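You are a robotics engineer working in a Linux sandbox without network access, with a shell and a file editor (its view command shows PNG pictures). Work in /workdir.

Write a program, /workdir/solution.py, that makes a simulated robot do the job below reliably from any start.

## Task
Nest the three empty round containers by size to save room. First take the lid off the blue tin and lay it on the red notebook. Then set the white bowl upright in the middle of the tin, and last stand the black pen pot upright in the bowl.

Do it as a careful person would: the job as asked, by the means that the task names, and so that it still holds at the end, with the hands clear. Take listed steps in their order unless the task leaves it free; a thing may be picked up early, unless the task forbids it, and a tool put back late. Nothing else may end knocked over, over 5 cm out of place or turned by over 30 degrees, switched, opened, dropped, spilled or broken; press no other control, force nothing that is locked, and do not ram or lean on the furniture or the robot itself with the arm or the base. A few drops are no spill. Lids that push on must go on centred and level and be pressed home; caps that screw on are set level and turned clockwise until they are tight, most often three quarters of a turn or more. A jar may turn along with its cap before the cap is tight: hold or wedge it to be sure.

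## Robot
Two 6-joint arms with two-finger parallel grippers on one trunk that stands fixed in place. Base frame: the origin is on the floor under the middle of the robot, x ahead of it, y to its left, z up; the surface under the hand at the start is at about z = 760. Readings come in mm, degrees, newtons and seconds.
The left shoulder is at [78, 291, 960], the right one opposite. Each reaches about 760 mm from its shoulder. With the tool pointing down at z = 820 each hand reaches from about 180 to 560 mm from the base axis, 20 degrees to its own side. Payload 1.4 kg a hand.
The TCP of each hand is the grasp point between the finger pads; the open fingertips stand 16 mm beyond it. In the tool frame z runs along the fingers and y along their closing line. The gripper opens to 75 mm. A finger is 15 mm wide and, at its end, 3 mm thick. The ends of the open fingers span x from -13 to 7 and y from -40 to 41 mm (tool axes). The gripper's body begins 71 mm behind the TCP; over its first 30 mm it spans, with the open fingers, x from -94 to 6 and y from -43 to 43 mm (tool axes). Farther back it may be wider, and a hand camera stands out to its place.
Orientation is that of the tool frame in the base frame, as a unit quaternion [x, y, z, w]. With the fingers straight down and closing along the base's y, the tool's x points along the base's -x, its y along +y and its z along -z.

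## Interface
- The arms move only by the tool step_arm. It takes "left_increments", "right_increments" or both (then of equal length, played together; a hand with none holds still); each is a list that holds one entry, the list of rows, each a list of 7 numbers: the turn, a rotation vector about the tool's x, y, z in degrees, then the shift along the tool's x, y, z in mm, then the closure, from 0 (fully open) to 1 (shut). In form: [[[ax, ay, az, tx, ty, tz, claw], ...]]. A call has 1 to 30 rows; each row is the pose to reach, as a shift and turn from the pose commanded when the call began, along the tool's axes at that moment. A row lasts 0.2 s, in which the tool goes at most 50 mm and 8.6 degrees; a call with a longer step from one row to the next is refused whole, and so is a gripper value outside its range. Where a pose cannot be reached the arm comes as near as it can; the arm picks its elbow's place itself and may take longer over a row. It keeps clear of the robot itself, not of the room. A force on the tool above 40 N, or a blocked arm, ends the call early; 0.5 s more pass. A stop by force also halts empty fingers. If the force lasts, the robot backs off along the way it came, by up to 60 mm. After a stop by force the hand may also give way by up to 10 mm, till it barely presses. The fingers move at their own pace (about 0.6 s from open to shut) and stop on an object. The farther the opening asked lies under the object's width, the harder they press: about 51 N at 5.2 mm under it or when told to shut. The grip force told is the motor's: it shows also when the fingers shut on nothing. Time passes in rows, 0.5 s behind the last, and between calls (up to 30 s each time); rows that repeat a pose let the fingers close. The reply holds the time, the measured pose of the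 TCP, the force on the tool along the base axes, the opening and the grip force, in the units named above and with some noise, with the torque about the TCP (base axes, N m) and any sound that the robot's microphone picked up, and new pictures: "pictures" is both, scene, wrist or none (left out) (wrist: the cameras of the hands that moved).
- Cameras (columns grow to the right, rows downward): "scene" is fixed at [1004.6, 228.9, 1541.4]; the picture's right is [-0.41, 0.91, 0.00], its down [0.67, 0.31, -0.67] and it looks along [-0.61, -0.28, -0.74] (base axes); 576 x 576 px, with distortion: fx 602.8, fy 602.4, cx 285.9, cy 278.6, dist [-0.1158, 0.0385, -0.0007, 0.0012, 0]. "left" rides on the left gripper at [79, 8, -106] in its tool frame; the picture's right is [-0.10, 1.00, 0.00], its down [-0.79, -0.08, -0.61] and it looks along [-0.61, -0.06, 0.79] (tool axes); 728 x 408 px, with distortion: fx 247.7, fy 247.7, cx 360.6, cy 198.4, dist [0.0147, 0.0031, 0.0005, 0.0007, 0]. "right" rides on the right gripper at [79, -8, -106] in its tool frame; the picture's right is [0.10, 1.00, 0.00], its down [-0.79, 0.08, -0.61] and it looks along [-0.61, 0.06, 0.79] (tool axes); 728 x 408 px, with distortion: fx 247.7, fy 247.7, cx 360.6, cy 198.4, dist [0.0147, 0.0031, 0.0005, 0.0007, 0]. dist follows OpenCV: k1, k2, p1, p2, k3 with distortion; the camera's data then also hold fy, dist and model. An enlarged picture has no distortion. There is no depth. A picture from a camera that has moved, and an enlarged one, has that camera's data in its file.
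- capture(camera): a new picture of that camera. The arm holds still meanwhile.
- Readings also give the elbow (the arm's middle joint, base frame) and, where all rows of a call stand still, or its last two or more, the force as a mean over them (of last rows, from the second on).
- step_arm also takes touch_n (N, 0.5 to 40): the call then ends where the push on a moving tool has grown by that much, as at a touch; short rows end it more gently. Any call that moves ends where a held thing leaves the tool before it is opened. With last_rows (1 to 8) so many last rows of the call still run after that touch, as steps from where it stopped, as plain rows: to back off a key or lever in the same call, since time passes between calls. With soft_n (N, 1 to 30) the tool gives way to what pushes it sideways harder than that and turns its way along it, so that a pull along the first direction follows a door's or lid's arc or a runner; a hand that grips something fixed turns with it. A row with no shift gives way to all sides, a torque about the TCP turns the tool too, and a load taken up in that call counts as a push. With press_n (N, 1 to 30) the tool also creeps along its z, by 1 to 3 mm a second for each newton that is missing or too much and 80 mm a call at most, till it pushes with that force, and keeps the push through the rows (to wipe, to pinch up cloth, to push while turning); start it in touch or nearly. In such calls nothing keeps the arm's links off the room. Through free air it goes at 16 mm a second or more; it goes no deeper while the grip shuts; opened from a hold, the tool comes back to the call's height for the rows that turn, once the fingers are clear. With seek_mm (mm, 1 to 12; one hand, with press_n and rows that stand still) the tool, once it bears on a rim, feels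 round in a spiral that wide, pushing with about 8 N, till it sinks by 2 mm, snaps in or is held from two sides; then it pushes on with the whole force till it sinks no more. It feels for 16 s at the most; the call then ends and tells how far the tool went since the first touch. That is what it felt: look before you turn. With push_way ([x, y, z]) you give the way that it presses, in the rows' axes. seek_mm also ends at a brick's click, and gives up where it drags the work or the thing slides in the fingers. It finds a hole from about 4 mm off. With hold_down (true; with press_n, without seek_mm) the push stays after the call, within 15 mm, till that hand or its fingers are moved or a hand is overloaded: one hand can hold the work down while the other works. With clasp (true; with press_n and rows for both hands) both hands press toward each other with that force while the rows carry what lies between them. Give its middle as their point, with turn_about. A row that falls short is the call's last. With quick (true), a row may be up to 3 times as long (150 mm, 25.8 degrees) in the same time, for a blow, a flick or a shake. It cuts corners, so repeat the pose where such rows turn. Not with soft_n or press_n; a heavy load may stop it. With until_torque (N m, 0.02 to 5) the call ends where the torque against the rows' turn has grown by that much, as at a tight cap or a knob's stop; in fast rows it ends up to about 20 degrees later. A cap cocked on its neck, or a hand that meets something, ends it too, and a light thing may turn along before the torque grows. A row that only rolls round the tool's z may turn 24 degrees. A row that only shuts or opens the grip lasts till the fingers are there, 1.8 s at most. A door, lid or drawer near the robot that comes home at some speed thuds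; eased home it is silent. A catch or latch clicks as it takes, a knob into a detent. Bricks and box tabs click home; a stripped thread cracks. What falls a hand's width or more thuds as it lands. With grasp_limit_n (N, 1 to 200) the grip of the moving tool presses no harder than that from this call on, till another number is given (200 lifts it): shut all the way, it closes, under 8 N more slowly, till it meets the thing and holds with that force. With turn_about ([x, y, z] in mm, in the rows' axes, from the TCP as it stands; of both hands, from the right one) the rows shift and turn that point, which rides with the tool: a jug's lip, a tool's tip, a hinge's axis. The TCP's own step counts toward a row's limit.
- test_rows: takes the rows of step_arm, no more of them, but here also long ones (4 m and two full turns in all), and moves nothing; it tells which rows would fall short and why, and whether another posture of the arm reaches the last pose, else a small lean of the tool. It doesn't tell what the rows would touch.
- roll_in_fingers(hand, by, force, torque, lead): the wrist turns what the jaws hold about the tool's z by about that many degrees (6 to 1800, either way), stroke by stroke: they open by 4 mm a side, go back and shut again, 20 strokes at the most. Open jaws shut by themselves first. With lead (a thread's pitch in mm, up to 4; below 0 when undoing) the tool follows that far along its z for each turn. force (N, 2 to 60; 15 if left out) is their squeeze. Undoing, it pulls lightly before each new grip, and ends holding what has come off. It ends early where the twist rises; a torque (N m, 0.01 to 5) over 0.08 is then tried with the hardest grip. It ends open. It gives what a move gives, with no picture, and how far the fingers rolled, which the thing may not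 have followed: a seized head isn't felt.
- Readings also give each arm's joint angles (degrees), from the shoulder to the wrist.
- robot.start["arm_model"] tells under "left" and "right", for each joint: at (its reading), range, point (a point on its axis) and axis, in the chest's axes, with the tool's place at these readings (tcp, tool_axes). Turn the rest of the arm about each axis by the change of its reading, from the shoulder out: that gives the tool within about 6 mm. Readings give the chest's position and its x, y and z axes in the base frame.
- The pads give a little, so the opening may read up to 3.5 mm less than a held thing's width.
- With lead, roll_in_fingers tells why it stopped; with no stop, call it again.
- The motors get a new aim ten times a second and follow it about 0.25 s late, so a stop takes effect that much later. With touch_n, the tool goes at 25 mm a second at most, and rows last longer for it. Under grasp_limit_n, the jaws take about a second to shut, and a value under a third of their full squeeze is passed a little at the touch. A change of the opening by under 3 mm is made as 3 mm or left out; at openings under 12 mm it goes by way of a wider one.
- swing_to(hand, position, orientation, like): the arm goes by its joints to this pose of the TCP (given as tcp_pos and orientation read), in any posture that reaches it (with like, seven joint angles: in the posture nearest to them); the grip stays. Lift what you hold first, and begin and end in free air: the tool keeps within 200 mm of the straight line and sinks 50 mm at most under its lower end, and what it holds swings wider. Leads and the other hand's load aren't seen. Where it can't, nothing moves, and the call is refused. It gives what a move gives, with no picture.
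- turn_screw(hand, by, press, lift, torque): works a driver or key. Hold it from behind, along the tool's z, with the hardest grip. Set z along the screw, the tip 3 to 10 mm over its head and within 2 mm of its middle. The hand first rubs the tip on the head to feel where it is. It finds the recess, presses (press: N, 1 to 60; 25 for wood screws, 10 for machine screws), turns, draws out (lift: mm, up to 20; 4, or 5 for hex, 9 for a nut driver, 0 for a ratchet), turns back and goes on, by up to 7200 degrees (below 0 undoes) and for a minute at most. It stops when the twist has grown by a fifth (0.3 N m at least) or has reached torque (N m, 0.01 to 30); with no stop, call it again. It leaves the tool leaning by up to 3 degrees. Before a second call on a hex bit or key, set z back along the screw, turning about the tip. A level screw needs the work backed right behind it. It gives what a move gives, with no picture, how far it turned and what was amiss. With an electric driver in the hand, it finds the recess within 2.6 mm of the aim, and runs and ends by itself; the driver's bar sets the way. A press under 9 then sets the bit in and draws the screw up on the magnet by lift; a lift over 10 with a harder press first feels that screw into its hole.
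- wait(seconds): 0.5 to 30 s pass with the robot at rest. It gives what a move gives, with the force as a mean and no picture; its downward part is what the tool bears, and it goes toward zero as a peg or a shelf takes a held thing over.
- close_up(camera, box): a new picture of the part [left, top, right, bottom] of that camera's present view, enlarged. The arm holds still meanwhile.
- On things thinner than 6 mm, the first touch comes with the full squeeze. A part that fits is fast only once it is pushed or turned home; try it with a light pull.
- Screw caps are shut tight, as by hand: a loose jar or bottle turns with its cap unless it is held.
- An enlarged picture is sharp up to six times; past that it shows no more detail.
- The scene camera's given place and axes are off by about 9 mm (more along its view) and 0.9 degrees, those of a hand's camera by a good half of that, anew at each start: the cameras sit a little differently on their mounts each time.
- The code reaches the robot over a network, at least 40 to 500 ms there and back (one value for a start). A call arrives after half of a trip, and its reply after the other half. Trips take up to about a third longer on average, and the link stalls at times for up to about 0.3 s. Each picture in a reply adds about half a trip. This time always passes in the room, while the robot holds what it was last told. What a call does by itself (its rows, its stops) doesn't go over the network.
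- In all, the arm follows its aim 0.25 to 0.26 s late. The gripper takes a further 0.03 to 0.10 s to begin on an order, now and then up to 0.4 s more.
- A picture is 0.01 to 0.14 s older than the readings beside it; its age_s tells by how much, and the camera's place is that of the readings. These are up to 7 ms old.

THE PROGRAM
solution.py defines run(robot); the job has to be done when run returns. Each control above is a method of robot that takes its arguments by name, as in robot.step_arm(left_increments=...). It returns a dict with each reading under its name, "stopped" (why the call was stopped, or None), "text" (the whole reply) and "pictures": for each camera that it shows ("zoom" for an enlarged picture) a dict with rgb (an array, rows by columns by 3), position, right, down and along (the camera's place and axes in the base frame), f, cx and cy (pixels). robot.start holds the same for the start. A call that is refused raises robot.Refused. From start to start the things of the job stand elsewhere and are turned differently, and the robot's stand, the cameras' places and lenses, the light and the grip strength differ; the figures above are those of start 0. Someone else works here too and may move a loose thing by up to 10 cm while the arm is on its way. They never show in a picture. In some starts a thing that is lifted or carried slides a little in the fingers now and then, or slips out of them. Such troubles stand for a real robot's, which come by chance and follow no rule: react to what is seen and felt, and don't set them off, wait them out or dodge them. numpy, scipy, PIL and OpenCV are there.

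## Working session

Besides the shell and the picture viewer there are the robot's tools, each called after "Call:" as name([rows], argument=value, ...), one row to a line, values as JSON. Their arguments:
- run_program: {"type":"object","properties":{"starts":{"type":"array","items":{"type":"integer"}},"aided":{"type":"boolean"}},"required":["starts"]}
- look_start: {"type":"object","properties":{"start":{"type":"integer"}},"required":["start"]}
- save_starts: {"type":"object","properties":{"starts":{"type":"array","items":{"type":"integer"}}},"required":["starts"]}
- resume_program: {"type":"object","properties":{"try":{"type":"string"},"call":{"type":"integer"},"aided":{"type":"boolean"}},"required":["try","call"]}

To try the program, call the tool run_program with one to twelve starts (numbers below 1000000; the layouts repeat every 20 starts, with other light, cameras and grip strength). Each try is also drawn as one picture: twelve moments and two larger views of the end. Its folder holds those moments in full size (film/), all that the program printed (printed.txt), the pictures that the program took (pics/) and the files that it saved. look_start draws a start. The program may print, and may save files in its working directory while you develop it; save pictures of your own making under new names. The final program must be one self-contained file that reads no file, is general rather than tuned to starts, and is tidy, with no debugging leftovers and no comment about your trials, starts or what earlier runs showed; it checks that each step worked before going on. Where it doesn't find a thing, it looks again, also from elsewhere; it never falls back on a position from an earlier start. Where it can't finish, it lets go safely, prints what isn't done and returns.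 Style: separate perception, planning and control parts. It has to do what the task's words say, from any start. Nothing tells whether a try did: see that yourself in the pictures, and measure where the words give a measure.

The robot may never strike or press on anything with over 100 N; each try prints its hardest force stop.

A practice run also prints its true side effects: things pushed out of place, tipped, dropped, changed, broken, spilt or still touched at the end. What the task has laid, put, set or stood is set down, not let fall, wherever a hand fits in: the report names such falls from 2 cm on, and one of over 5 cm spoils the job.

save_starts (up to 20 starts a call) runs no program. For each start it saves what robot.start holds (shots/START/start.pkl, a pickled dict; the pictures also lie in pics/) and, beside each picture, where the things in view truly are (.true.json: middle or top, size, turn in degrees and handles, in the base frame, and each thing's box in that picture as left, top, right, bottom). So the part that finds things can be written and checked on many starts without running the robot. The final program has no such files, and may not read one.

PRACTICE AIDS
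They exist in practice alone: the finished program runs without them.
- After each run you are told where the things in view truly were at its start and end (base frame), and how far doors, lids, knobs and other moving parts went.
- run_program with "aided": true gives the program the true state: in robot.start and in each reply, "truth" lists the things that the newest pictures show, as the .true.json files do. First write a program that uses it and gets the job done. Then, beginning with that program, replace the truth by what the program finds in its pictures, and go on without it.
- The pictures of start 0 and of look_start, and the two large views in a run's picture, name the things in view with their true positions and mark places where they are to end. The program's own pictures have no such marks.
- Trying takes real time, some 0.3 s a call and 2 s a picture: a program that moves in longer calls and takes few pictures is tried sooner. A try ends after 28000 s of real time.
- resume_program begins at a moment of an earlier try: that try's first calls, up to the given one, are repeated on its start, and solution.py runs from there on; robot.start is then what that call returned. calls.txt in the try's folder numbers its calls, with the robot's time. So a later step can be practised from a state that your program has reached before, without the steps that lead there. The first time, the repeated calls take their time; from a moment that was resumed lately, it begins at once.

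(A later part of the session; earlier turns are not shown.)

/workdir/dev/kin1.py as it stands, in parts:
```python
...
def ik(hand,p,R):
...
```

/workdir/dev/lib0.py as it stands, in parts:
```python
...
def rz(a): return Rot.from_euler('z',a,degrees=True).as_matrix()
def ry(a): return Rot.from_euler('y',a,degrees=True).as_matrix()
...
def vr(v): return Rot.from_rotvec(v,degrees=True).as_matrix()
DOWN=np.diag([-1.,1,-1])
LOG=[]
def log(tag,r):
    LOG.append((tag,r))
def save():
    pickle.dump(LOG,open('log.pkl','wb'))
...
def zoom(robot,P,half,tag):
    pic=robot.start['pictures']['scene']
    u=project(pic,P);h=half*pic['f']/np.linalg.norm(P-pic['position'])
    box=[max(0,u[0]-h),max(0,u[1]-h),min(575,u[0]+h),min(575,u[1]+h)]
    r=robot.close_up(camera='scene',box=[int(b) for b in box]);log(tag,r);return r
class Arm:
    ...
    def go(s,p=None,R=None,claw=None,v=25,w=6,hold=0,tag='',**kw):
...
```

```bash
cd /workdir; ls runs runs/002_start0 runs/002_start0/pics; head -40 runs/002_start0/printed.txt; head -8 runs/002_start0/calls.txt | cut -c1-300
```

```text
runs:
002_start0

runs/002_start0:
calls.txt
film
film.png
log.pkl
pics
printed.txt
solution.py

runs/002_start0/pics:
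000_left.json
000_left.png
000_right.json
000_right.png
000_scene.json
000_scene.png
001_zoom.json
001_zoom.png
002_zoom.json
002_zoom.png
003_zoom.json
003_zoom.png
004_right.json
004_right.png
009_right.json
009_right.png
013_zoom.json
013_zoom.png
018_right.json
018_right.png
019_zoom.json
019_zoom.png
020_right.json
020_right.png
022_zoom.json
022_zoom.png
025_zoom.json
025_zoom.png
027_zoom.json
027_zoom.png
030_zoom.json
030_zoom.png
['notions tin', 'notebook', 'button bowl', 'pen pot', 'button bowl', 'clear ruler', 'pattern paper', 'lid']
4.48 times; it has an f, cx and cy of its own
{'position': array([1004.6,  228.9, 1541.4]), 'right': array([-0.4,  0.9,  0. ]), 'down': array([ 0.7,  0.3, -0.7]), 'along': array([-0.6, -0.3, -0.7]), 'f': 2701.1, 'cx': 891.2, 'cy': -484.3, 'age_s': 0.09, 'rgb': (576, 576, 3)}
above      t=5.5 p=[477.  -38.3 928.3] err=[ 1.  -1.3  3.3] rot=[ 0.1 -0.1 -0.2] F=[-10.5  -7.2  -3.7] w=45.0 g=0.1 stop=None
clock: 5.5
left_tcp_pos: [287.3, 167.2, 1001.5]
left_orientation: [0.002, 1.0, -0.005, 0.0]
left_force: [-0.1, 0.0, -0.1]
left_moment: [0.02, 0.03, -0.01]
left_gripper_width: 75.0
left_finger_force: 0.0
left_joint angles: [25.8, 6.5, 0.0, 92.9, 80.4, 89.5, 25.6]
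left_elbow: [105.1, 278.0, 1222.1]
right_tcp_pos: [477.0, -38.3, 928.3]
right_orientation: [-0.274, 0.953, 0.037, 0.127]
right_force: [-10.5, -7.2, -3.7]
right_moment: [0.08, -0.05, 0.01]
right_gripper_width: 45.0
right_finger_force: 0.1
right_joint angles: [32.1, 50.3, 0.0, 43.6, 70.9, 89.9, -0.1]
right_elbow: [249.0, -182.0, 1128.9]
right joints allow a turn about the tool's z of: [120.0, -120.0]
chest position: [0.0, -0.1, 960.0]
chest axes: [[1.0, 0.0, 0.0], [0.0, 1.0, 0.0], [0.0, 0.0, 1.0]]
settle     t=6.7 p=[475.7 -36.8 922.7] err=[ 0.7 -1.1  1. ] rot=[ 0.1  0.2 -0.2] F=[2.6 0.6 1.1] w=45.0 g=0.0 stop=None
      miss [-0.3  0.2 -2.3] [-0.   0.3  0. ]
settle     t=7.8 p=[474.7 -37.6 923.6] err=[-0.6 -1.7 -0.4] rot=[-0.   0.5 -0.2] F=[-4.6 -3.3 -1.4] w=45.0 g=0.0 stop=None
      miss [-1.3 -0.6 -1.4] [-0.1  0.4  0. ]
settle     t=9.1 p=[476.4 -36.3 922.4] err=[-0.2 -1.  -3. ] rot=[-0.1  0.5 -0. ] F=[5.5 2.4 0.6] w=45.0 g=0.1 stop=None
      miss [ 0.4  0.7 -2.6] [-0.1  0.   0.1]
near       t=10.4 p=[475.1 -36.6 857.5] err=[-1.5 -1.3 -7.9] rot=[-0.4  1.  -0.1] F=[8.  4.5 0.6] w=45.0 g=0.0 stop=None
settle     t=11.7 p=[476.  -36.7 865.9] err=[-1.5 -1.  -7. ] rot=[-0.5  1.   0.1] F=[5.5 3.1 0.2] w=45.0 g=0.1 stop=None
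      miss [0.  0.3 0.9] [-0.  -0.1  0.1]
settle     t=12.8 p=[476.  -36.7 865.9] err=[-1.5 -0.7 -6.1] rot=[-0.5  0.9  0.2] F=[ 4.1  2.5 -0.1] w=45.0 g=0.1 stop=None
      miss [0.  0.3 0.9] [-0.  -0.1  0.1]
at         t=14.7 p=[479.3 -35.4 842.1] err=[1.8 0.6 4.1] rot=[ 0.3 -0.4 -0.1] F=[7.  4.7 0.7] w=45.0 g=0.0 stop=None
settle     t=15.9 p=[477.4 -36.6 836. ] err=[ 3.2  1.  11.1] rot=[ 0.7 -1.1 -0.3] F=[-0.7  0.1  3.4] w=45.0 g=0.1 stop=None
      miss [1.4 0.4 7. ] [ 0.5 -0.8 -0.2]
settle     t=17.0 p=[477.5 -36.2 835.3] err=[ 4.7  1.8 17.4] rot=[ 1.  -1.5 -0.3] F=[-4.5 -2.4  4.3] w=45.0 g=0.1 stop=None
      miss [1.5 0.8 6.3] [ 0.3 -0.3  0. ]
1 0.1 s close_up
2 0.5 s close_up
3 0.8 s close_up
4 5.5 s step_arm
5 6.7 s step_arm
6 7.8 s step_arm
7 9.1 s step_arm
8 10.4 s step_arm
```

```bash
cd /workdir; cat > dev/mont.py <<'E'
import sys
from PIL import Image, ImageDraw
def mont(files,out,cols=3,scale=1.0):
    ims=[Image.open(f).convert('RGB') if isinstance(f,str) else f for f in files]
    ims=[im.resize((int(im.width*scale),int(im.height*scale)),Image.LANCZOS) for im in ims]
    w=max(i.width for i in ims);h=max(i.height for i in ims)
    M=Image.new('RGB',(w*cols,h*((len(ims)+cols-1)//cols)))
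    for i,im in enumerate(ims):
        M.paste(im,(w*(i%cols),h*(i//cols)))
        if isinstance(files[i],str): ImageDraw.Draw(M).text((w*(i%cols)+3,h*(i//cols)+3),files[i].split('/')[-1],fill=(255,255,0))
    M.save(out)
if __name__=='__main__':
    mont(sys.argv[4:],sys.argv[1],int(sys.argv[2]),float(sys.argv[3]))
E
P=runs/002_start0/pics; python3 dev/mont.py dev/a.png 3 1 $P/00[123]_zoom.png $P/013_zoom.png $P/019_zoom.png $P/030_zoom.png;  python3 dev/mont.py dev/b.png 2 1 $P/004_right.png $P/009_right.png $P/018_right.png $P/020_right.png
```

```text
(no output)
```

View /workdir/dev/a.png

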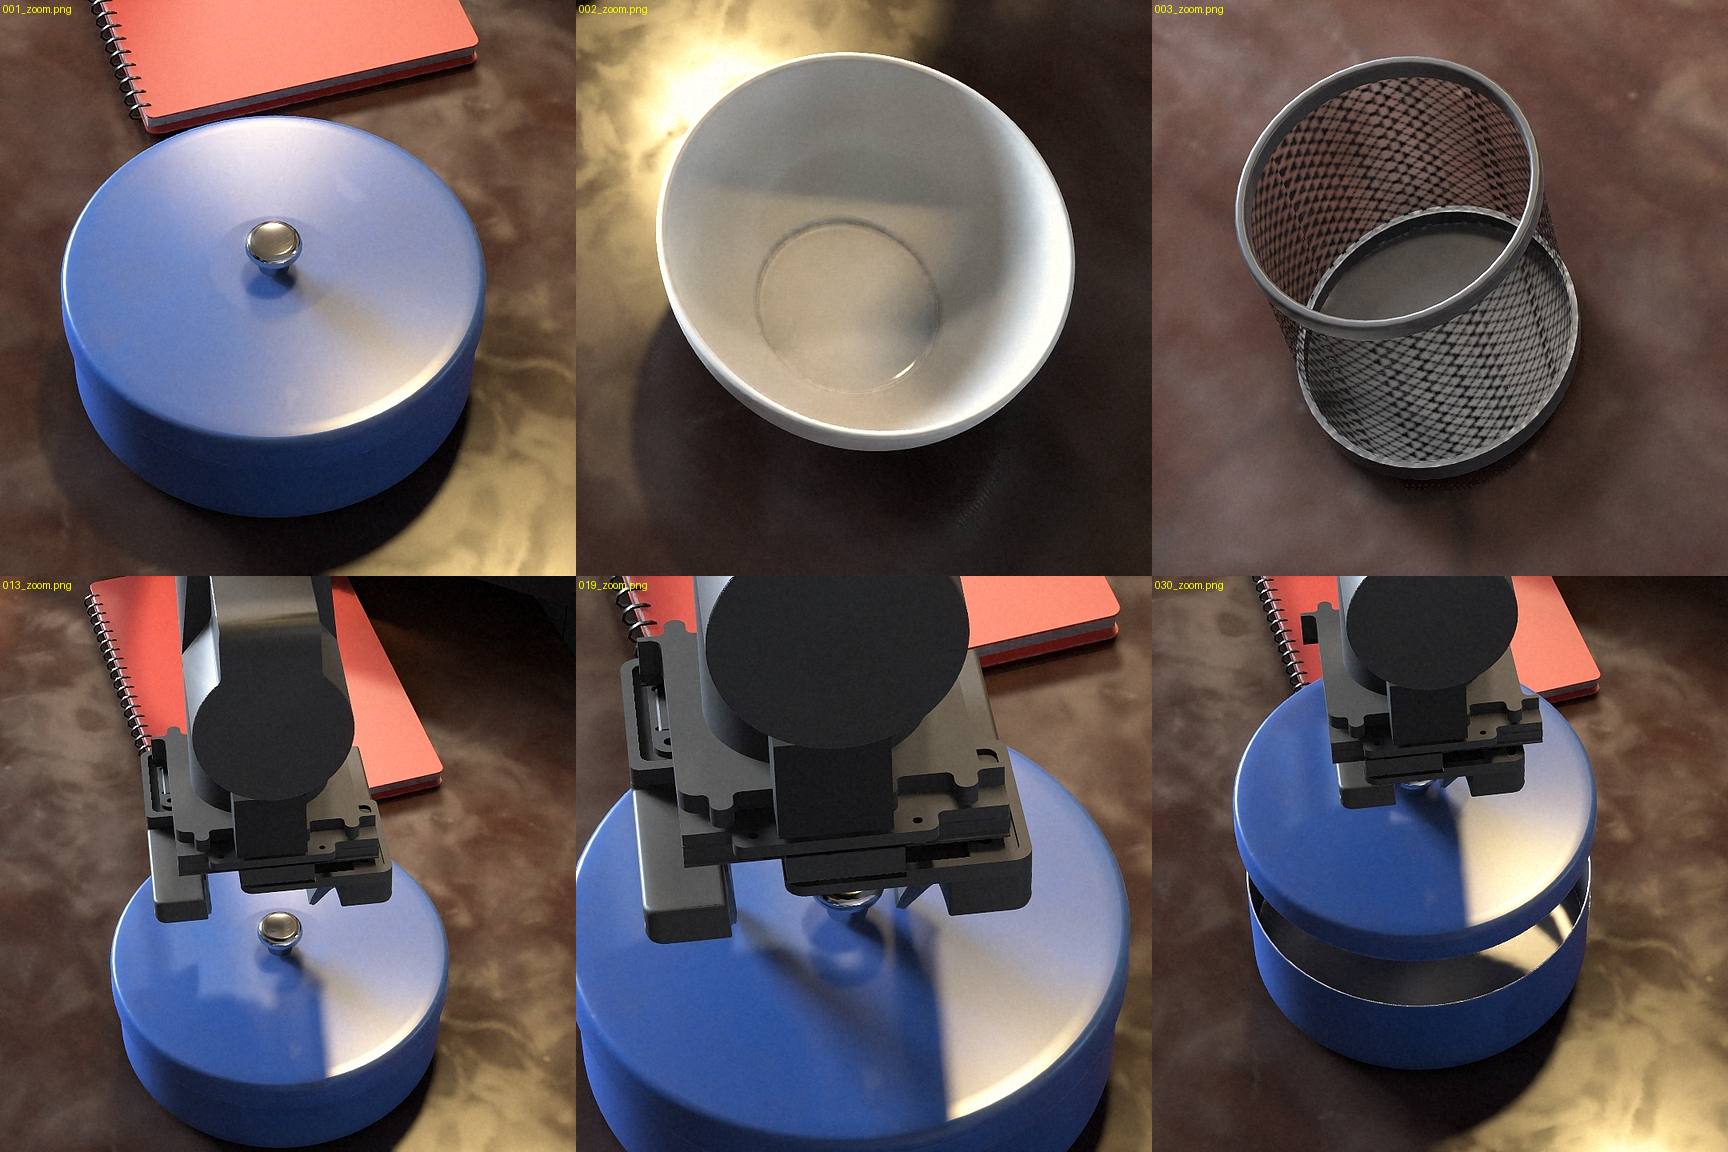

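View /workdir/dev/b.png

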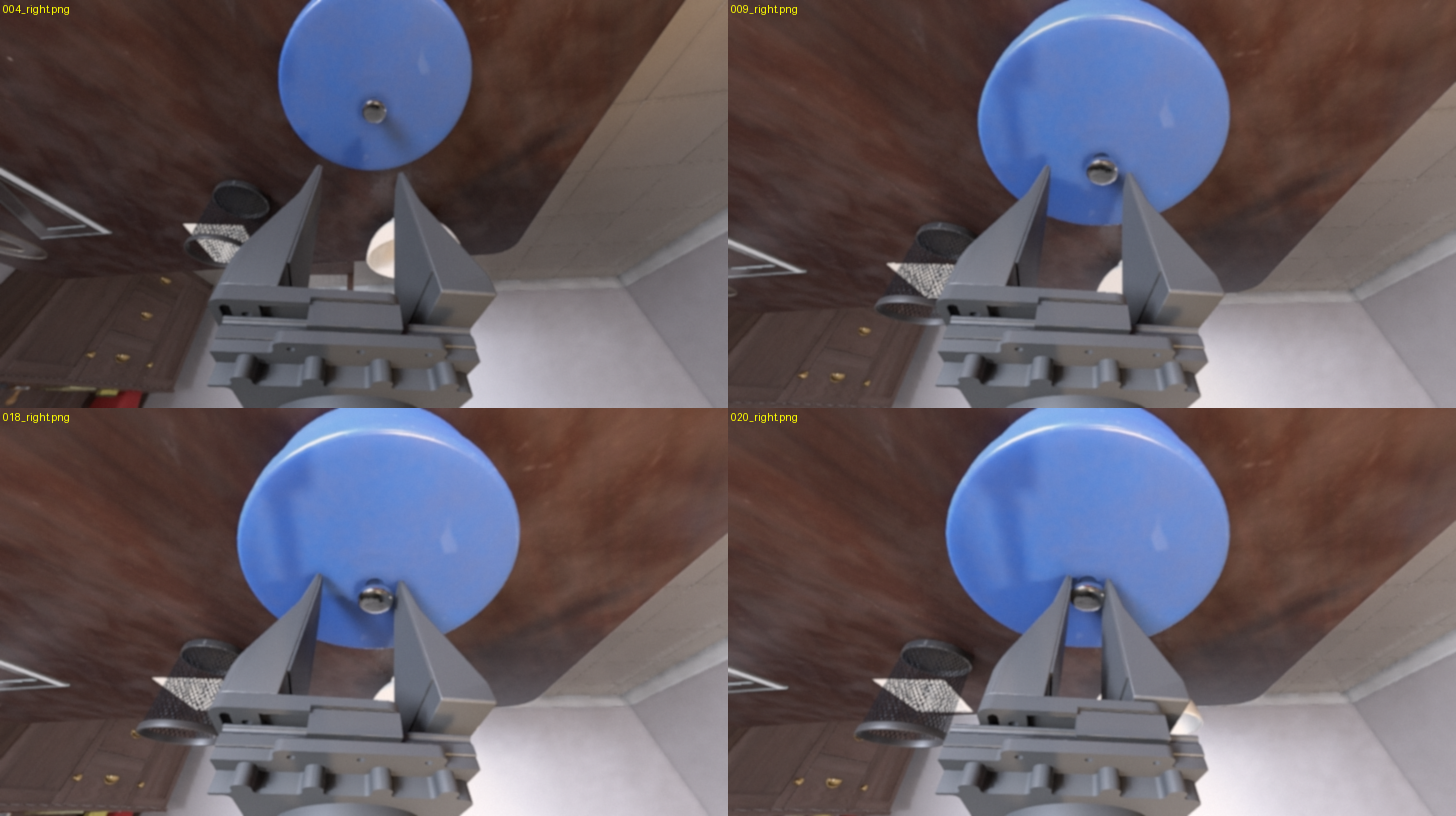

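```bash
cd /workdir; cat > dev/ex2.py <<'E'
def run(robot):
    try: work(robot)
    finally: save()
def work(robot):
    log('start',robot.start)
    A=Arm(robot,'left')
    cam=robot.start['pictures']['scene']['position']
    p=np.array([600,150,950.])
    v=p-cam;v/=np.linalg.norm(v)
    z=np.array([0,0,-1.]);z-=v*(z@v);z/=np.linalg.norm(z)
    R0=np.c_[v,np.cross(z,v),z]
    A.go(p,R0,tag='front',claw=.5,hold=1)
    zoom(robot,p-90*z,170,'front');zoom(robot,p-35*z,65,'front')
    for roll in (90,):
        R=R0@rz(roll)
        A.go(p,R,tag='side',hold=1)
        zoom(robot,p-90*z,170,'side');zoom(robot,p-35*z,65,'side')
    A.go(p,R0,claw=1,hold=3,tag='front',pictures='wrist')
    zoom(robot,p-35*z,65,'front')
    r=robot.close_up(camera='left',box=[260,100,460,260]);log('wz',r);print(r['text'],r['pictures']['zoom']['rgb'].shape)
    r=robot.close_up(camera='left',box=[160,0,568,408]);log('wz',r);print(r['text'],r['pictures']['zoom']['rgb'].shape)
    # friction survey
    A.go([450,150,900],rz(-20)@ry(-20)@DOWN,claw=0,tag='pose')
    rng=np.random.default_rng(0)
    for i in range(30):
        A.go(np.array([450,150,900])+rng.uniform(-20,20,3),rz(-20)@ry(-20)@DOWN@vr(rng.uniform(-5,5,3)),v=4,w=1,tag='f')
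        LOG[-1][1]['cmd']=(A.cp.copy(),A.cR.copy())
    r=robot.swing_to(hand='left',position=[450,150,900],orientation=Rot.from_matrix(rz(-20)@ry(-20)@DOWN).as_quat().tolist());print(r['text'])
    r=robot.test_rows(left_increments=[[[0,0,0,-300,0,0,0]]]);print(r)
E
cat dev/lib0.py dev/ex2.py > solution.py
```

```text
(no output)
```

Call:
run_program(starts=[0], aided=true)

```text
start 0: the program ran to its end; ended at 96 s after 43 calls; force stops 0; side effects: none; picture: runs/003_start0/film.png
truly, at the start (base frame, mm): notions tin middle [476.0, -37.0, 785.0], turned -135.0 degrees; notebook middle [269.0, -152.0, 766.0], turned 132.0 degrees; button bowl middle [635.0, 177.0, 794.0], turned 34.0 degrees; pen pot middle [745.0, -80.0, 809.0], turned -43.0 degrees; button bowl top [635.0, 177.0, 768.0], turned 34.0 degrees; clear ruler middle [322.0, -596.0, 762.0], turned 121.0 degrees; pattern paper middle [393.0, -646.0, 760.0], its own corners [[226.0, -368.0, 762.0], [199.0, -902.0, 761.0], [557.0, -923.0, 768.0], [582.0, -389.0, 764.0]], 100% lying open; lid middle [476.0, -37.0, 813.0], turned -135.0 degrees
truly, at the end (base frame, mm): notions tin middle [476.0, -37.0, 785.0], turned -135.0 degrees; notebook middle [269.0, -152.0, 766.0], turned 132.0 degrees; button bowl middle [635.0, 177.0, 794.0], turned 34.0 degrees; pen pot middle [745.0, -80.0, 809.0], turned -43.0 degrees; button bowl top [635.0, 177.0, 768.0], turned 34.0 degrees; lid middle [476.0, -37.0, 813.0], turned -135.0 degrees; clear ruler middle [322.0, -596.0, 762.0], turned 121.0 degrees; pattern paper middle [393.0, -646.0, 760.0], its own corners [[226.0, -368.0, 762.0], [199.0, -902.0, 761.0], [557.0, -923.0, 768.0], [582.0, -389.0, 764.0]], 100%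 lying open
[464.5 160.  908.2] err=[-0.7 -2.5  1.5] rot=[-0.2 -0.1  0.2] F=[-7.6  2.  -2. ] w=75.0 g=0.0 stop=None
clock: 95.3
left_tcp_pos: [449.8, 150.1, 896.0]
left_orientation: [0.173, 0.971, -0.033, 0.164]
left_force: [5.6, -1.8, -0.5]
left_moment: [-0.01, 0.07, -0.06]
left_gripper_width: 75.0
left_finger_force: 0.1
left_joint angles: [20.9, 25.9, 0.0, 91.7, 43.3, 89.8, 0.8]
left_elbow: [186.0, 251.9, 1198.2]
right_tcp_pos: [274.5, -444.6, 998.7]
right_orientation: [0.0, 1.0, -0.006, -0.001]
right_force: [0.4, -0.1, -0.3]
right_moment: [0.02, 0.02, -0.01]
right_gripper_width: 75.0
right_finger_force: 0.1
right_joint angles: [-28.9, 5.0, 0.0, 95.1, 79.6, 90.6, -28.9]
right_elbow: [98.0, -321.1, 1223.1]
chest position: [0.0, -0.1, 960.0]
chest axes: [[1.0, 0.0, 0.0], [0.0, 1.0, 0.0], [0.0, 0.0, 1.0]]
{'stopped': None, 'text': "left hand would fall short: row 1 (row 1: the arm can't take that pose from this posture; short by 183.0 mm and 0.0 degrees; no clear posture reaches the last pose from here)", 'left hand would fall short': "row 1 (row 1: the arm can't take that pose from this posture; short by 183.0 mm and 0.0 degrees; no clear posture reaches the last pose from here)", 'truth': [{'name': 'notions tin', 'centre': [476.0, -37.0, 785.0], 'size': [156.0, 156.0, 50.0], 'yaw': -135.0, 'tilt': 0, 'foot_top_z': [760.0, 810.0]}, {'name': 'notebook', 'centre': [269.0, -152.0, 766.0], 'size': [155.0, 210.0, 13.0], 'yaw': 132.0, 'tilt': 0, 'foot_top_z': [760.0, 773.0]}, {'name': 'button bowl', 'centre': [635.0, 177.0, 794.0], 'size': [150.0, 148.0, 68.0], 'yaw': 34.0, 'tilt': 0, 'foot_top_z': [760.0, 828.0]}, {'name': 'pen pot', 'centre': [745.0, -80.0, 809.0], 'size': [80.0, 80.0, 98.0], 'yaw': -43.0, 'tilt': 0, 'foot_top_z': [760.0, 858.0]}, {'name': 'button bowl', 'top':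 [635.0, 177.0, 768.0], 'size': [54.0, 54.0], 'yaw': 34.0}, {'name': 'lid', 'centre': [476.0, -37.0, 813.0], 'size': [162.0, 162.0, 34.0], 'yaw': -135.0, 'tilt': 0, 'foot_top_z': [796.0, 830.0], 'handles': [[476.0, -37.0, 825.0]]}, {'name': 'clear ruler', 'centre': [322.0, -596.0, 762.0], 'size': [312.0, 36.0, 2.0], 'yaw': 121.0, 'tilt': 0, 'foot_top_z': [760.0, 763.0]}, {'name': 'pattern paper', 'centre': [393.0, -646.0, 760.0], 'corners': [[557.0, -923.0, 768.0], [582.0, -389.0, 764.0], [226.0, -368.0, 762.0], [199.0, -902.0, 761.0]], 'top_z': 768.0, 'own_corners': [[226.0, -368.0, 762.0], [199.0, -902.0, 761.0], [557.0, -923.0, 768.0], [582.0, -389.0, 764.0]], 'lies_open': 1.0}], 'pictures': {}}
```

```bash
cd /workdir; P=runs/003_start0/pics; ls $P | grep png | tr '\n' ' '; head -12 runs/003_start0/printed.txt | cut -c1-200; python3 dev/mont.py dev/a.png 3 1 $(ls $P/*zoom.png | head -6)
```

```text
000_left.png 000_right.png 000_scene.png 002_zoom.png 003_zoom.png 006_zoom.png 007_zoom.png 008_left.png 010_zoom.png 011_zoom.png 012_zoom.png front      t=3.5 p=[596.8 147.7 950.8] err=[-3.2 -2.3  0.8] rot=[-0.2  0.4 -0.4] F=[-5.7  1.7 -0.1] w=38.1 g=0.1 stop=None
side       t=8.2 p=[601.6 150.6 952.2] err=[1.6 0.6 2.2] rot=[-0.6 -0.2  0.2] F=[0.1 0.  0.6] w=38.1 g=0.1 stop=None
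front      t=13.3 p=[600.6 149.1 943.5] err=[ 0.6 -0.9 -6.5] rot=[0.9 0.7 0.1] F=[ 3.9 -3.3 -0.7] w=0.0 g=39.7 stop=None
2.56 times; it has an f, cx and cy of its own (409, 728, 3)
1.01 times; it has an f, cx and cy of its own (409, 728, 3)
pose       t=16.7 p=[454.2 149.7 898.5] err=[ 4.2 -0.3 -1.5] rot=[ 0.2 -0.   0.5] F=[ 5.5 -2.4  0.5] w=75.0 g=0.0 stop=None
f          t=19.1 p=[455.5 141.2 882.8] err=[0.  0.4 1.2] rot=[-0.5 -0.1  0.1] F=[-6.7  4.1 -0.9] w=75.0 g=0.1 stop=None
f          t=22.5 p=[453.4 158.4 897. ] err=[-0.9 -0.8 -4.7] rot=[ 0.7  0.4 -0. ] F=[ 4.6 -1.7 -1.6] w=75.0 g=0.1 stop=None
f          t=25.2 p=[463.7 133.1 911.6] err=[-0.6  1.8  2.4] rot=[-0.6  0.1  0.1] F=[-4.1  2.8 -1. ] w=75.0 g=0.1 stop=None
f          t=28.0 p=[441.3 145.7 877.7] err=[-0.7 -1.2 -3.4] rot=[-0.2  0.9  0.5] F=[ 4.2 -1.9  0.6] w=75.0 g=0.1 stop=None
f          t=31.0 p=[454.5 144.3 921.7] err=[-0.1 -1.   1.8] rot=[ 0.2 -0.5  0.1] F=[-5.4 -0.2 -1.8] w=75.0 g=0.0 stop=None
f          t=33.5 p=[458.9 145.3 891.5] err=[ 1.4 -0.3  6.1] rot=[-0.3 -0.2 -0.4] F=[1.  0.5 0.6] w=75.0 g=0.0 stop=None
```

View /workdir/dev/a.png

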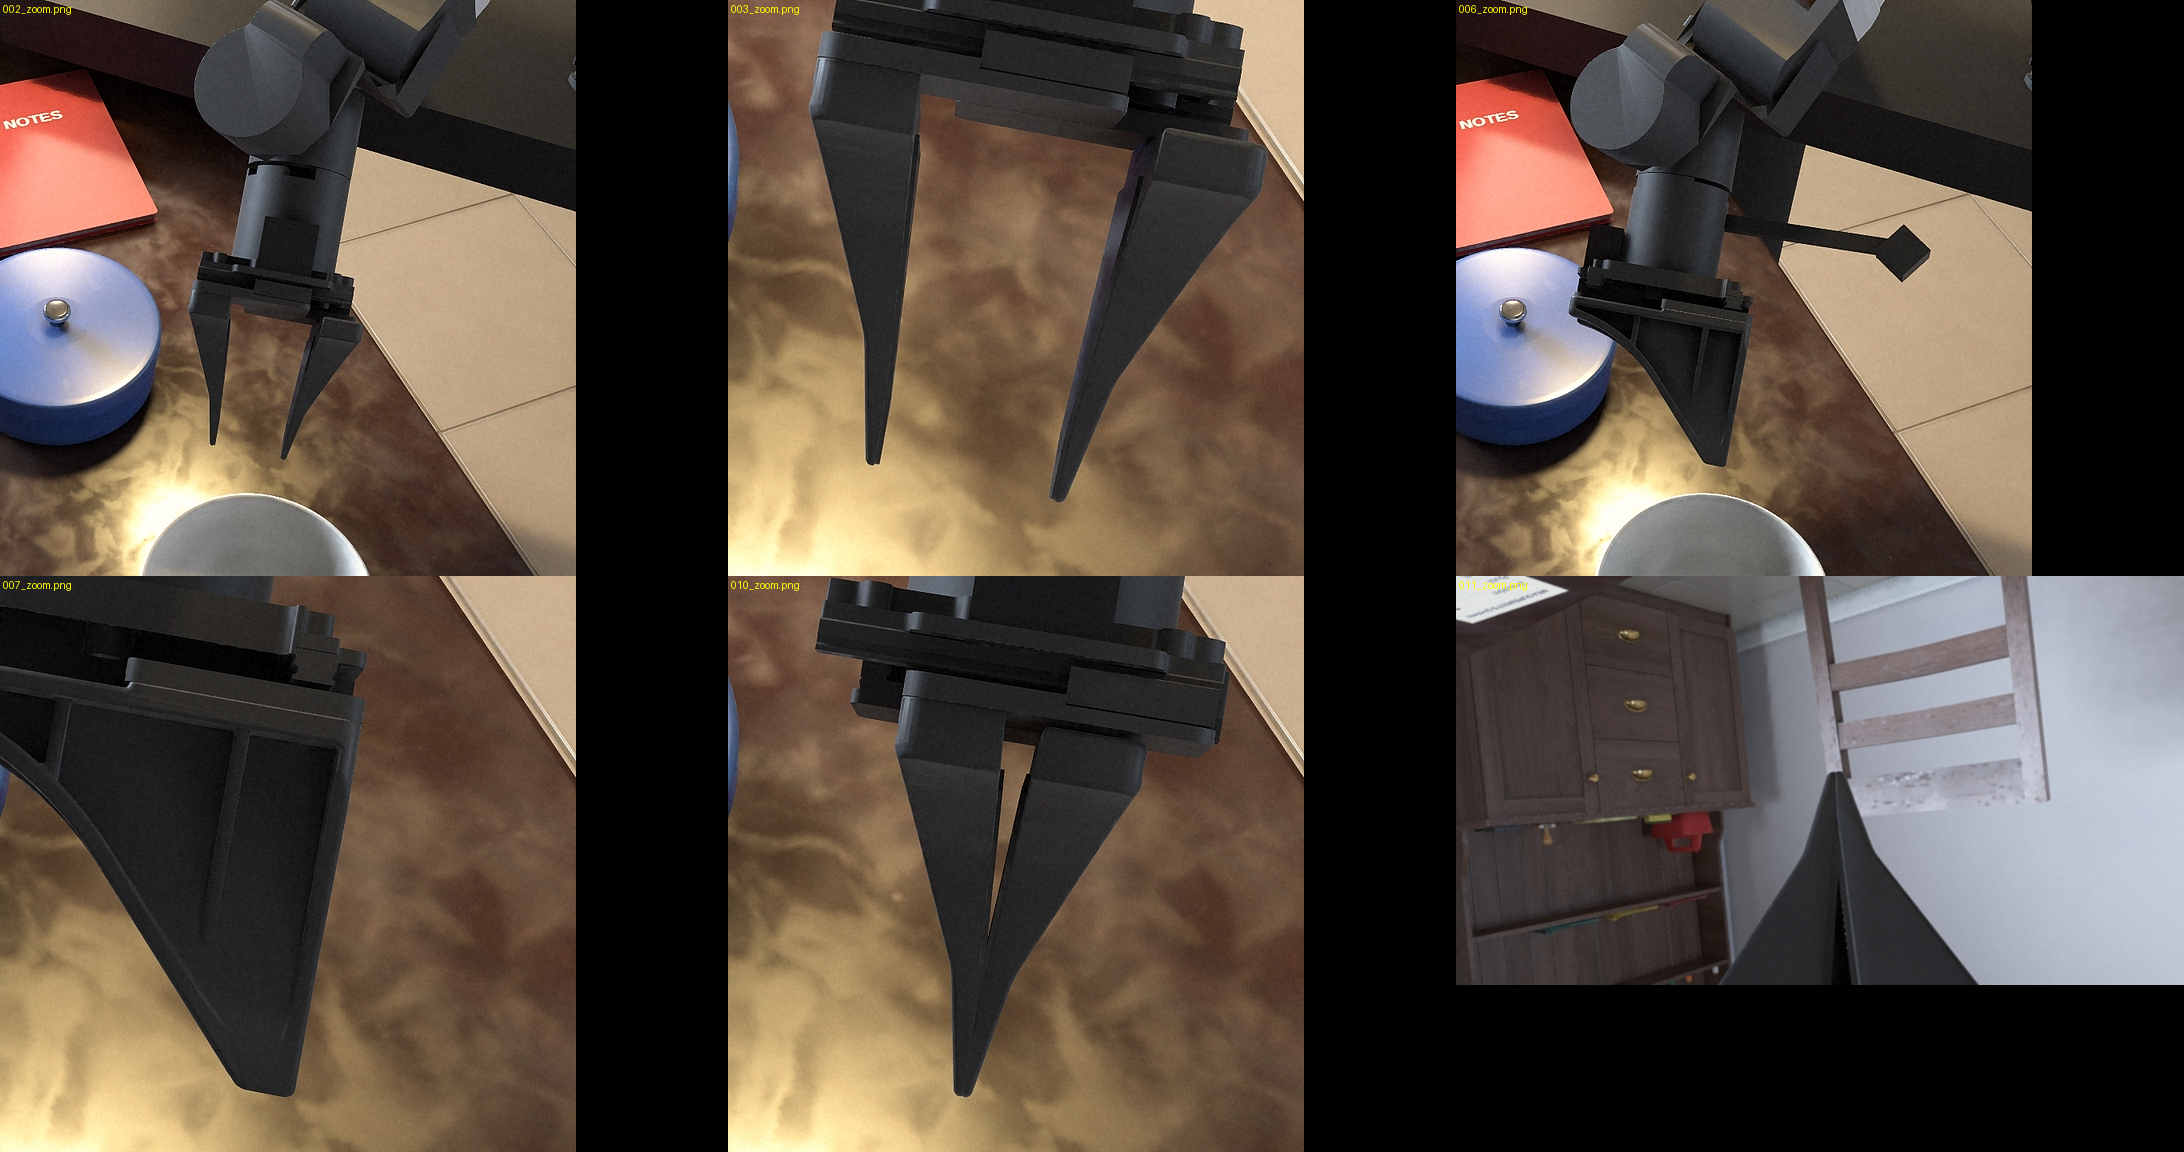

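```bash
cd /workdir; cat > dev/t1.py <<'E'
import pickle, cv2, numpy as np, sys
sys.path.insert(0,'dev')
from kin1 import ik
from scipy.spatial.transform import Rotation as Rot
np.set_printoptions(precision=2, suppress=True, linewidth=160)
def ray(s,u):
    p=pickle.load(open(f'shots/{s}/start.pkl','rb'))['pictures']['scene']
    K=np.array([[p['f'],0,p['cx']],[0,p['fy'],p['cy']],[0,0,1]])
    x,y=cv2.undistortPoints(np.array([[u]],float),K,p['dist'])[0,0]
    d=x*p['right']+y*p['down']+p['along'];return p['position'],d/np.linalg.norm(d)
def tri(obs):
    A=np.zeros((3,3));b=np.zeros(3)
    for s,u in obs:
        o,d=ray(s,u);M=np.eye(3)-np.outer(d,d);A+=M;b+=M@o
    return np.linalg.solve(A,b)
print('right front top',tri([(0,(157,116)),(1,(163,191)),(6,(106,191)),(4,(85,299)),(10,(211,189))]))
print('right front bottom',tri([(0,(158,145)),(1,(164,217)),(6,(109,211)),(4,(91,323))]))
print('left front top',tri([(1,(564,270)),(6,(473,176)),(4,(345,166)),(10,(571,306))]))
L=pickle.load(open('runs/003_start0/log.pkl','rb'))
prev=None
for tag,r in L:
    if tag=='f':
        qc,_=ik('left',*r['cmd']); qm,_=ik('left',np.array(r['left_tcp_pos']),Rot.from_quat(r['left_orientation']).as_matrix())
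        if prev is not None: print(qm-prev,'|',qc-qm)
        prev=qm
E
python3 dev/t1.py
```

```text
right front top [ 184.02 -424.25  876.96]
right front bottom [ 183.66 -432.1   809.49]
left front top [185.75 420.1  865.9 ]
[  6.42  -1.93  -0.47   3.06 -10.41  -2.31] | [ 0.37 -0.62 -0.08  0.12 -0.64  0.15]
[-5.82  3.71 -9.17  5.42  8.29 -0.89] | [-0.42  0.51 -0.24 -0.12  0.69 -0.16]
[ -0.06  -5.02  15.72 -11.71   0.85   0.74] | [-0.02 -0.85  0.59 -0.53  0.38  0.58]
[ 3.6  -0.32 -9.6   8.78 -8.93  4.23] | [ 0.3   0.35 -0.14  0.17 -0.47  0.26]
[-0.07  0.61  6.28 -8.53  1.89 -3.29] | [-0.13  0.29  0.94 -0.95  0.35 -0.39]
[ 0.62 -2.94 -0.25  5.14  3.27  0.3 ] | [ 0.03 -1.03 -0.13  0.    0.46  0.14]
[-0.61 -0.32  4.58 -8.71 -4.07  1.94] | [-0.21 -0.08  0.15 -0.19 -0.52  0.32]
[-0.34 -0.   -3.46 10.71  5.31 -5.16] | [-0.26 -0.79 -0.16  0.17  0.64 -0.54]
[ -1.04  -1.26   5.09 -10.9   -3.8   -1.38] | [-0.2  -0.55  0.49 -0.41 -0.41 -0.1 ]
[-1.21  0.82  0.54 -1.63  1.65  4.69] | [-0.11  0.64  0.21 -0.19  0.35  0.42]
[ 0.82 -0.59  0.06  4.87  4.29  3.51] | [ 0.36 -0.57 -0.28  0.44  0.33  0.61]
[ 1.79  0.29 -3.1   1.81 -2.79  2.44] | [ 0.41  0.62 -0.68  0.57 -0.66  0.61]
[-0.57  4.41 -8.98  3.81 -0.92 -2.25] | [-0.11  0.69 -0.58  0.3  -0.15 -0.24]
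[ 2.09 -7.3  12.8  -8.35 -4.98  0.86] | [ 0.18 -0.56  0.23 -0.34 -0.5   0.38]
[  1.34  11.6  -12.98   9.09   0.07   4.12] | [ 0.15  0.49 -0.39  0.32  0.28  0.2 ]
[ -0.15 -11.68  10.86  -3.56   0.18  -7.24] | [-0.16 -0.65  0.22 -0.05  0.22 -0.49]
[-0.94  5.09 -2.47 -3.07  2.98  5.15] | [-0.28  0.56 -0.45 -0.55  0.41  0.36]
[ -3.74  -2.42   0.93   4.11   6.43 -11.99] | [-0.17 -0.68  0.25  0.48  0.17 -0.34]
[  0.27   5.8  -12.67   7.4   -0.23   0.33] | [ 0.05  0.78 -0.79  0.67 -0.19  0.27]
[ 0.33 -7.26 12.17 -9.64 -4.58  2.34] | [ 0.12 -0.81  0.45 -0.4  -0.36  0.24]
[-1.    8.24 -5.87  0.19  2.36  1.91] | [-0.19  0.64 -0.63  0.07  0.33  0.17]
[ 1.57  0.15 -1.86  3.66 -1.15  2.36] | [ 0.2   0.46 -0.58  0.46 -0.4   0.38]
[ 0.59  1.62 -5.08  3.67 -2.22 -3.4 ] | [ 0.18  0.53 -0.58  0.45 -0.3  -0.44]
[  2.16  -7.17  17.06 -12.74  -2.99   8.33] | [ 0.05 -1.02  0.83 -0.67 -0.23 -0.07]
[-4.14 -3.01  4.48 -3.3   2.5  -4.98] | [-0.25 -0.84  0.31 -0.14  0.59 -0.5 ]
[ -1.43   6.33 -17.66  11.7    6.73  -4.19] | [-0.14  0.52 -0.73  0.58  0.25 -0.23]
[ 3.79 -5.96 10.39 -4.81 -3.49  7.76] | [ 0.16 -1.07  0.83 -0.53 -0.3   0.16]
[ 1.78  4.47 -3.46 -1.22 -7.33 -4.71] | [ 0.13  0.4  -0.16 -0.23 -0.36 -0.42]
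[  0.52   4.47 -10.66  12.38   0.07   5.73] | [ 0.29  0.22 -0.02  0.02  0.01  0.5 ]
```

```bash
mkdir -p /workdir/src; cd /workdir; cat > src/a_head.py <<'E'
"""Nest the containers: lid onto the notebook, bowl into the tin, pen pot into the bowl.

Lengths are in mm, angles in degrees, poses are 4 x 4 matrices in the base frame.
A round thing's frame has its origin in the middle of its underside and z along its axis.
"""
from dataclasses import dataclass, field, replace

import cv2
import numpy as np
from scipy import ndimage
from scipy.spatial.transform import Rotation

TABLE_Z = 760.0
HANDS = ("left", "right")


class Setback(Exception):
    """A step did not work out; the job looks again and starts that step anew."""


# ======================================================================================
# Geometry
# ======================================================================================

X, Y, Z = np.eye(3)


def pose_of(position=(0.0, 0.0, 0.0), rotation=np.eye(3)):
    position, rotation = np.asarray(position, float), np.asarray(rotation, float)
    pose = np.zeros(np.broadcast_shapes(position.shape[:-1], rotation.shape[:-2]) + (4, 4))
    pose[..., :3, :3], pose[..., :3, 3], pose[..., 3, 3] = rotation, position, 1.0
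    return pose


def turn(axis, degrees=1.0):
    vectors = np.multiply.outer(np.asarray(degrees, float), axis)
    matrices = Rotation.from_rotvec(vectors.reshape(-1, 3), degrees=True).as_matrix()
    return pose_of(rotation=matrices.reshape(vectors.shape[:-1] + (3, 3)))


def turn_vector(pose):
    return Rotation.from_matrix(pose[..., :3, :3]).as_rotvec(degrees=True)


def inverse(pose):
    return np.linalg.inv(pose)


def place(pose):
    return pose[..., :3, 3]


def moved(pose, offset):
    return pose_of(offset) @ pose


def transform(pose, points):
    return points @ np.swapaxes(pose[..., :3, :3], -1, -2) + place(pose)[..., None, :]


def length(vectors):
    return np.linalg.norm(vectors, axis=-1)


def unit(vectors):
    return vectors / np.maximum(length(vectors), 1e-9)[..., None]


def angle_between(first, second):
    return np.degrees(np.arctan2(length(np.cross(first, second)), np.sum(first * second, -1)))


def lean(pose):
    return angle_between(pose[..., :3, 2], Z)


def aligned(pose, axis):
    """The pose turned the shortest way, about its origin, till its z lies along the axis."""
    swing = turn(unit(np.cross(pose[:3, 2], axis)), angle_between(pose[:3, 2], axis))
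    return pose_of(place(pose), swing[:3, :3] @ pose[:3, :3])


def blend(first, last, shares):
    """Poses on the straight way between two poses."""
    shares = np.asarray(shares, float)
    rotations = first @ turn(turn_vector(inverse(first) @ last), shares)
    positions = place(first) + np.multiply.outer(shares, place(last) - place(first))
    return pose_of(positions, rotations[..., :3, :3])


def revolve(profile, count):
    """Points on the surface that a list of (radius, height) sweeps about z."""
    profile = np.asarray(profile, float)
    angles = np.linspace(0.0, 2 * np.pi, count, endpoint=False)[:, None]
    return np.stack(np.broadcast_arrays(profile[:, 0] * np.cos(angles),
                                        profile[:, 0] * np.sin(angles), profile[:, 1]), -1)

E
cat > src/c_kin.py <<'E'

# ======================================================================================
# Planning
# ======================================================================================

class Kinematics:
    """One arm: base yaw, three pitch joints, wrist yaw and wrist roll."""

    SHOULDER, UPPER_ARM, FOREARM, WRIST = 20.0, 264.0, (245.0, 0.0, 60.0), 74.0
    TOOL = (166.35, 0.0, -44.0)
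    LOW = np.array([-140.0, -86.0, 22.0, -87.0, -87.0, -117.0])
    HIGH = np.array([140.0, 116.0, 173.0, 87.0, 87.0, 117.0])

    def __init__(self, hand, start):
        self.hand = hand
        axis_x, axis_y, _ = start["arm_model"][hand]["point"][0]
        self.base = np.asarray(start["chest position"], float) + (axis_x, axis_y, 0.0)

    def frames(self, joints):
        """The frames of the elbow, the forearm's end, the wrist's centre and the tool."""
        q = np.moveaxis(np.asarray(joints, float), -1, 0)
        shoulder = pose_of(self.base) @ turn(Z, q[0]) @ pose_of(self.SHOULDER * X) @ turn(Y, q[1])
        elbow = shoulder @ pose_of(self.UPPER_ARM * Z) @ turn(Y, q[2] - 90.0)
        forearm = elbow @ pose_of(self.FOREARM) @ turn(Y, q[3])
        wrist = forearm @ pose_of(self.WRIST * X) @ turn(Z, q[4])
        return elbow, forearm, wrist, wrist @ turn(X, q[5]) @ pose_of(self.TOOL) @ turn(Y, 90.0)

    def pose(self, joints):
        return self.frames(joints)[-1]

    def joints(self, pose):
        """The elbow-up solution; a pose out of reach gives a straight elbow, below its limit."""
        centre = place(pose) - self.TOOL[0] * pose[..., :3, 2] + self.TOOL[2] * pose[..., :3, 0]
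        x, y, z = np.moveaxis(centre - self.base, -1, 0)
        yaw = np.arctan2(y, x)
        local = turn(Z, -np.degrees(yaw)) @ pose
        along, across = local[..., :3, 2], local[..., :3, 1]
        swing = np.arcsin(np.clip(along[..., 1], -1.0, 1.0))
        pitch = np.arctan2(-along[..., 2], along[..., 0])
        level = np.stack([-np.sin(swing) * np.cos(pitch), np.cos(swing),
                          np.sin(swing) * np.sin(pitch)], -1)
        roll = np.arctan2(np.sum(np.cross(level, across) * along, -1), np.sum(level * across, -1))
        out = np.hypot(x, y) - self.SHOULDER - self.WRIST * np.cos(pitch)
        up = z + self.WRIST * np.sin(pitch)
        upper, lower = self.UPPER_ARM, length(self.FOREARM)
        bend = np.arccos(np.clip((out ** 2 + up ** 2 - upper ** 2 - lower ** 2) / (2 * upper * lower), -1, 1))
        shoulder = np.arctan2(out, up) - np.arctan2(lower * np.sin(bend), upper + lower * np.cos(bend))
        elbow = bend + np.arctan2(self.FOREARM[2], self.FOREARM[0])
        return np.degrees(np.stack([yaw, shoulder, elbow, pitch - shoulder - elbow + np.pi / 2, swing, roll], -1))

    def slack(self, pose):
        """How many degrees the tightest joint stays off its limit."""
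        joints = self.joints(pose)
        return np.minimum(joints - self.LOW, self.HIGH - joints).min(-1)

    def rest(self):
        """A high, folded pose to the arm's own side."""
        return self.pose([np.sign(self.base[1]) * 35.0, 3.0, 92.0, 78.0, 0.0, 0.0])

E
cat > dev/t2.py <<'E'
import pickle
exec(open('src/a_head.py').read()+open('src/c_kin.py').read())
np.set_printoptions(precision=2, suppress=True, linewidth=160)
for s in (0,19):
  d=pickle.load(open(f'shots/{s}/start.pkl','rb'))
  for h in HANDS:
    k=Kinematics(h,d);T=pose_of(d[h+'_tcp_pos'],Rotation.from_quat(d[h+'_orientation']).as_matrix())
    q=k.joints(T);print(q,d[h+'_joint angles'],np.abs(k.pose(q)-T).max(),k.slack(T),place(k.rest()))
q=np.random.uniform([-80,-20,30,-80,-80,-110],[80,80,120,80,80,110],(1000,6));print((np.abs(k.joints(k.pose(q))-q).max(1)<1e-6).mean())
E
python3 dev/t2.py
```

```text
[-25.8    6.4   92.93  80.42  -0.52 -25.57] [25.8, 6.5, 0.0, 92.9, 80.4, 89.5, 25.6] 2.2737367544323206e-13 6.578293293049484 [ 280.13  454.04 1018.14]
[-28.85   5.07  95.05  79.64  -0.66 -28.85] [-28.9, 5.0, 0.0, 95.1, 79.6, 90.6, -28.9] 1.1368683772161603e-13 7.359027140564379 [ 280.13 -454.24 1018.14]
[ -2.15  -4.51 104.17  80.24   0.35  -2.15] [2.1, -4.5, 0.0, 104.2, 80.3, 90.3, 2.1] 3.410605131648481e-13 6.758046202991949 [ 280.13  454.14 1018.04]
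[-0.3  26.86 93.26 59.87 -0.34 -0.18] [-0.3, 26.8, 0.0, 93.4, 59.8, 90.3, -0.3] 5.684341886080802e-14 27.12683680838552 [ 280.13 -454.14 1018.04]
0.992
```

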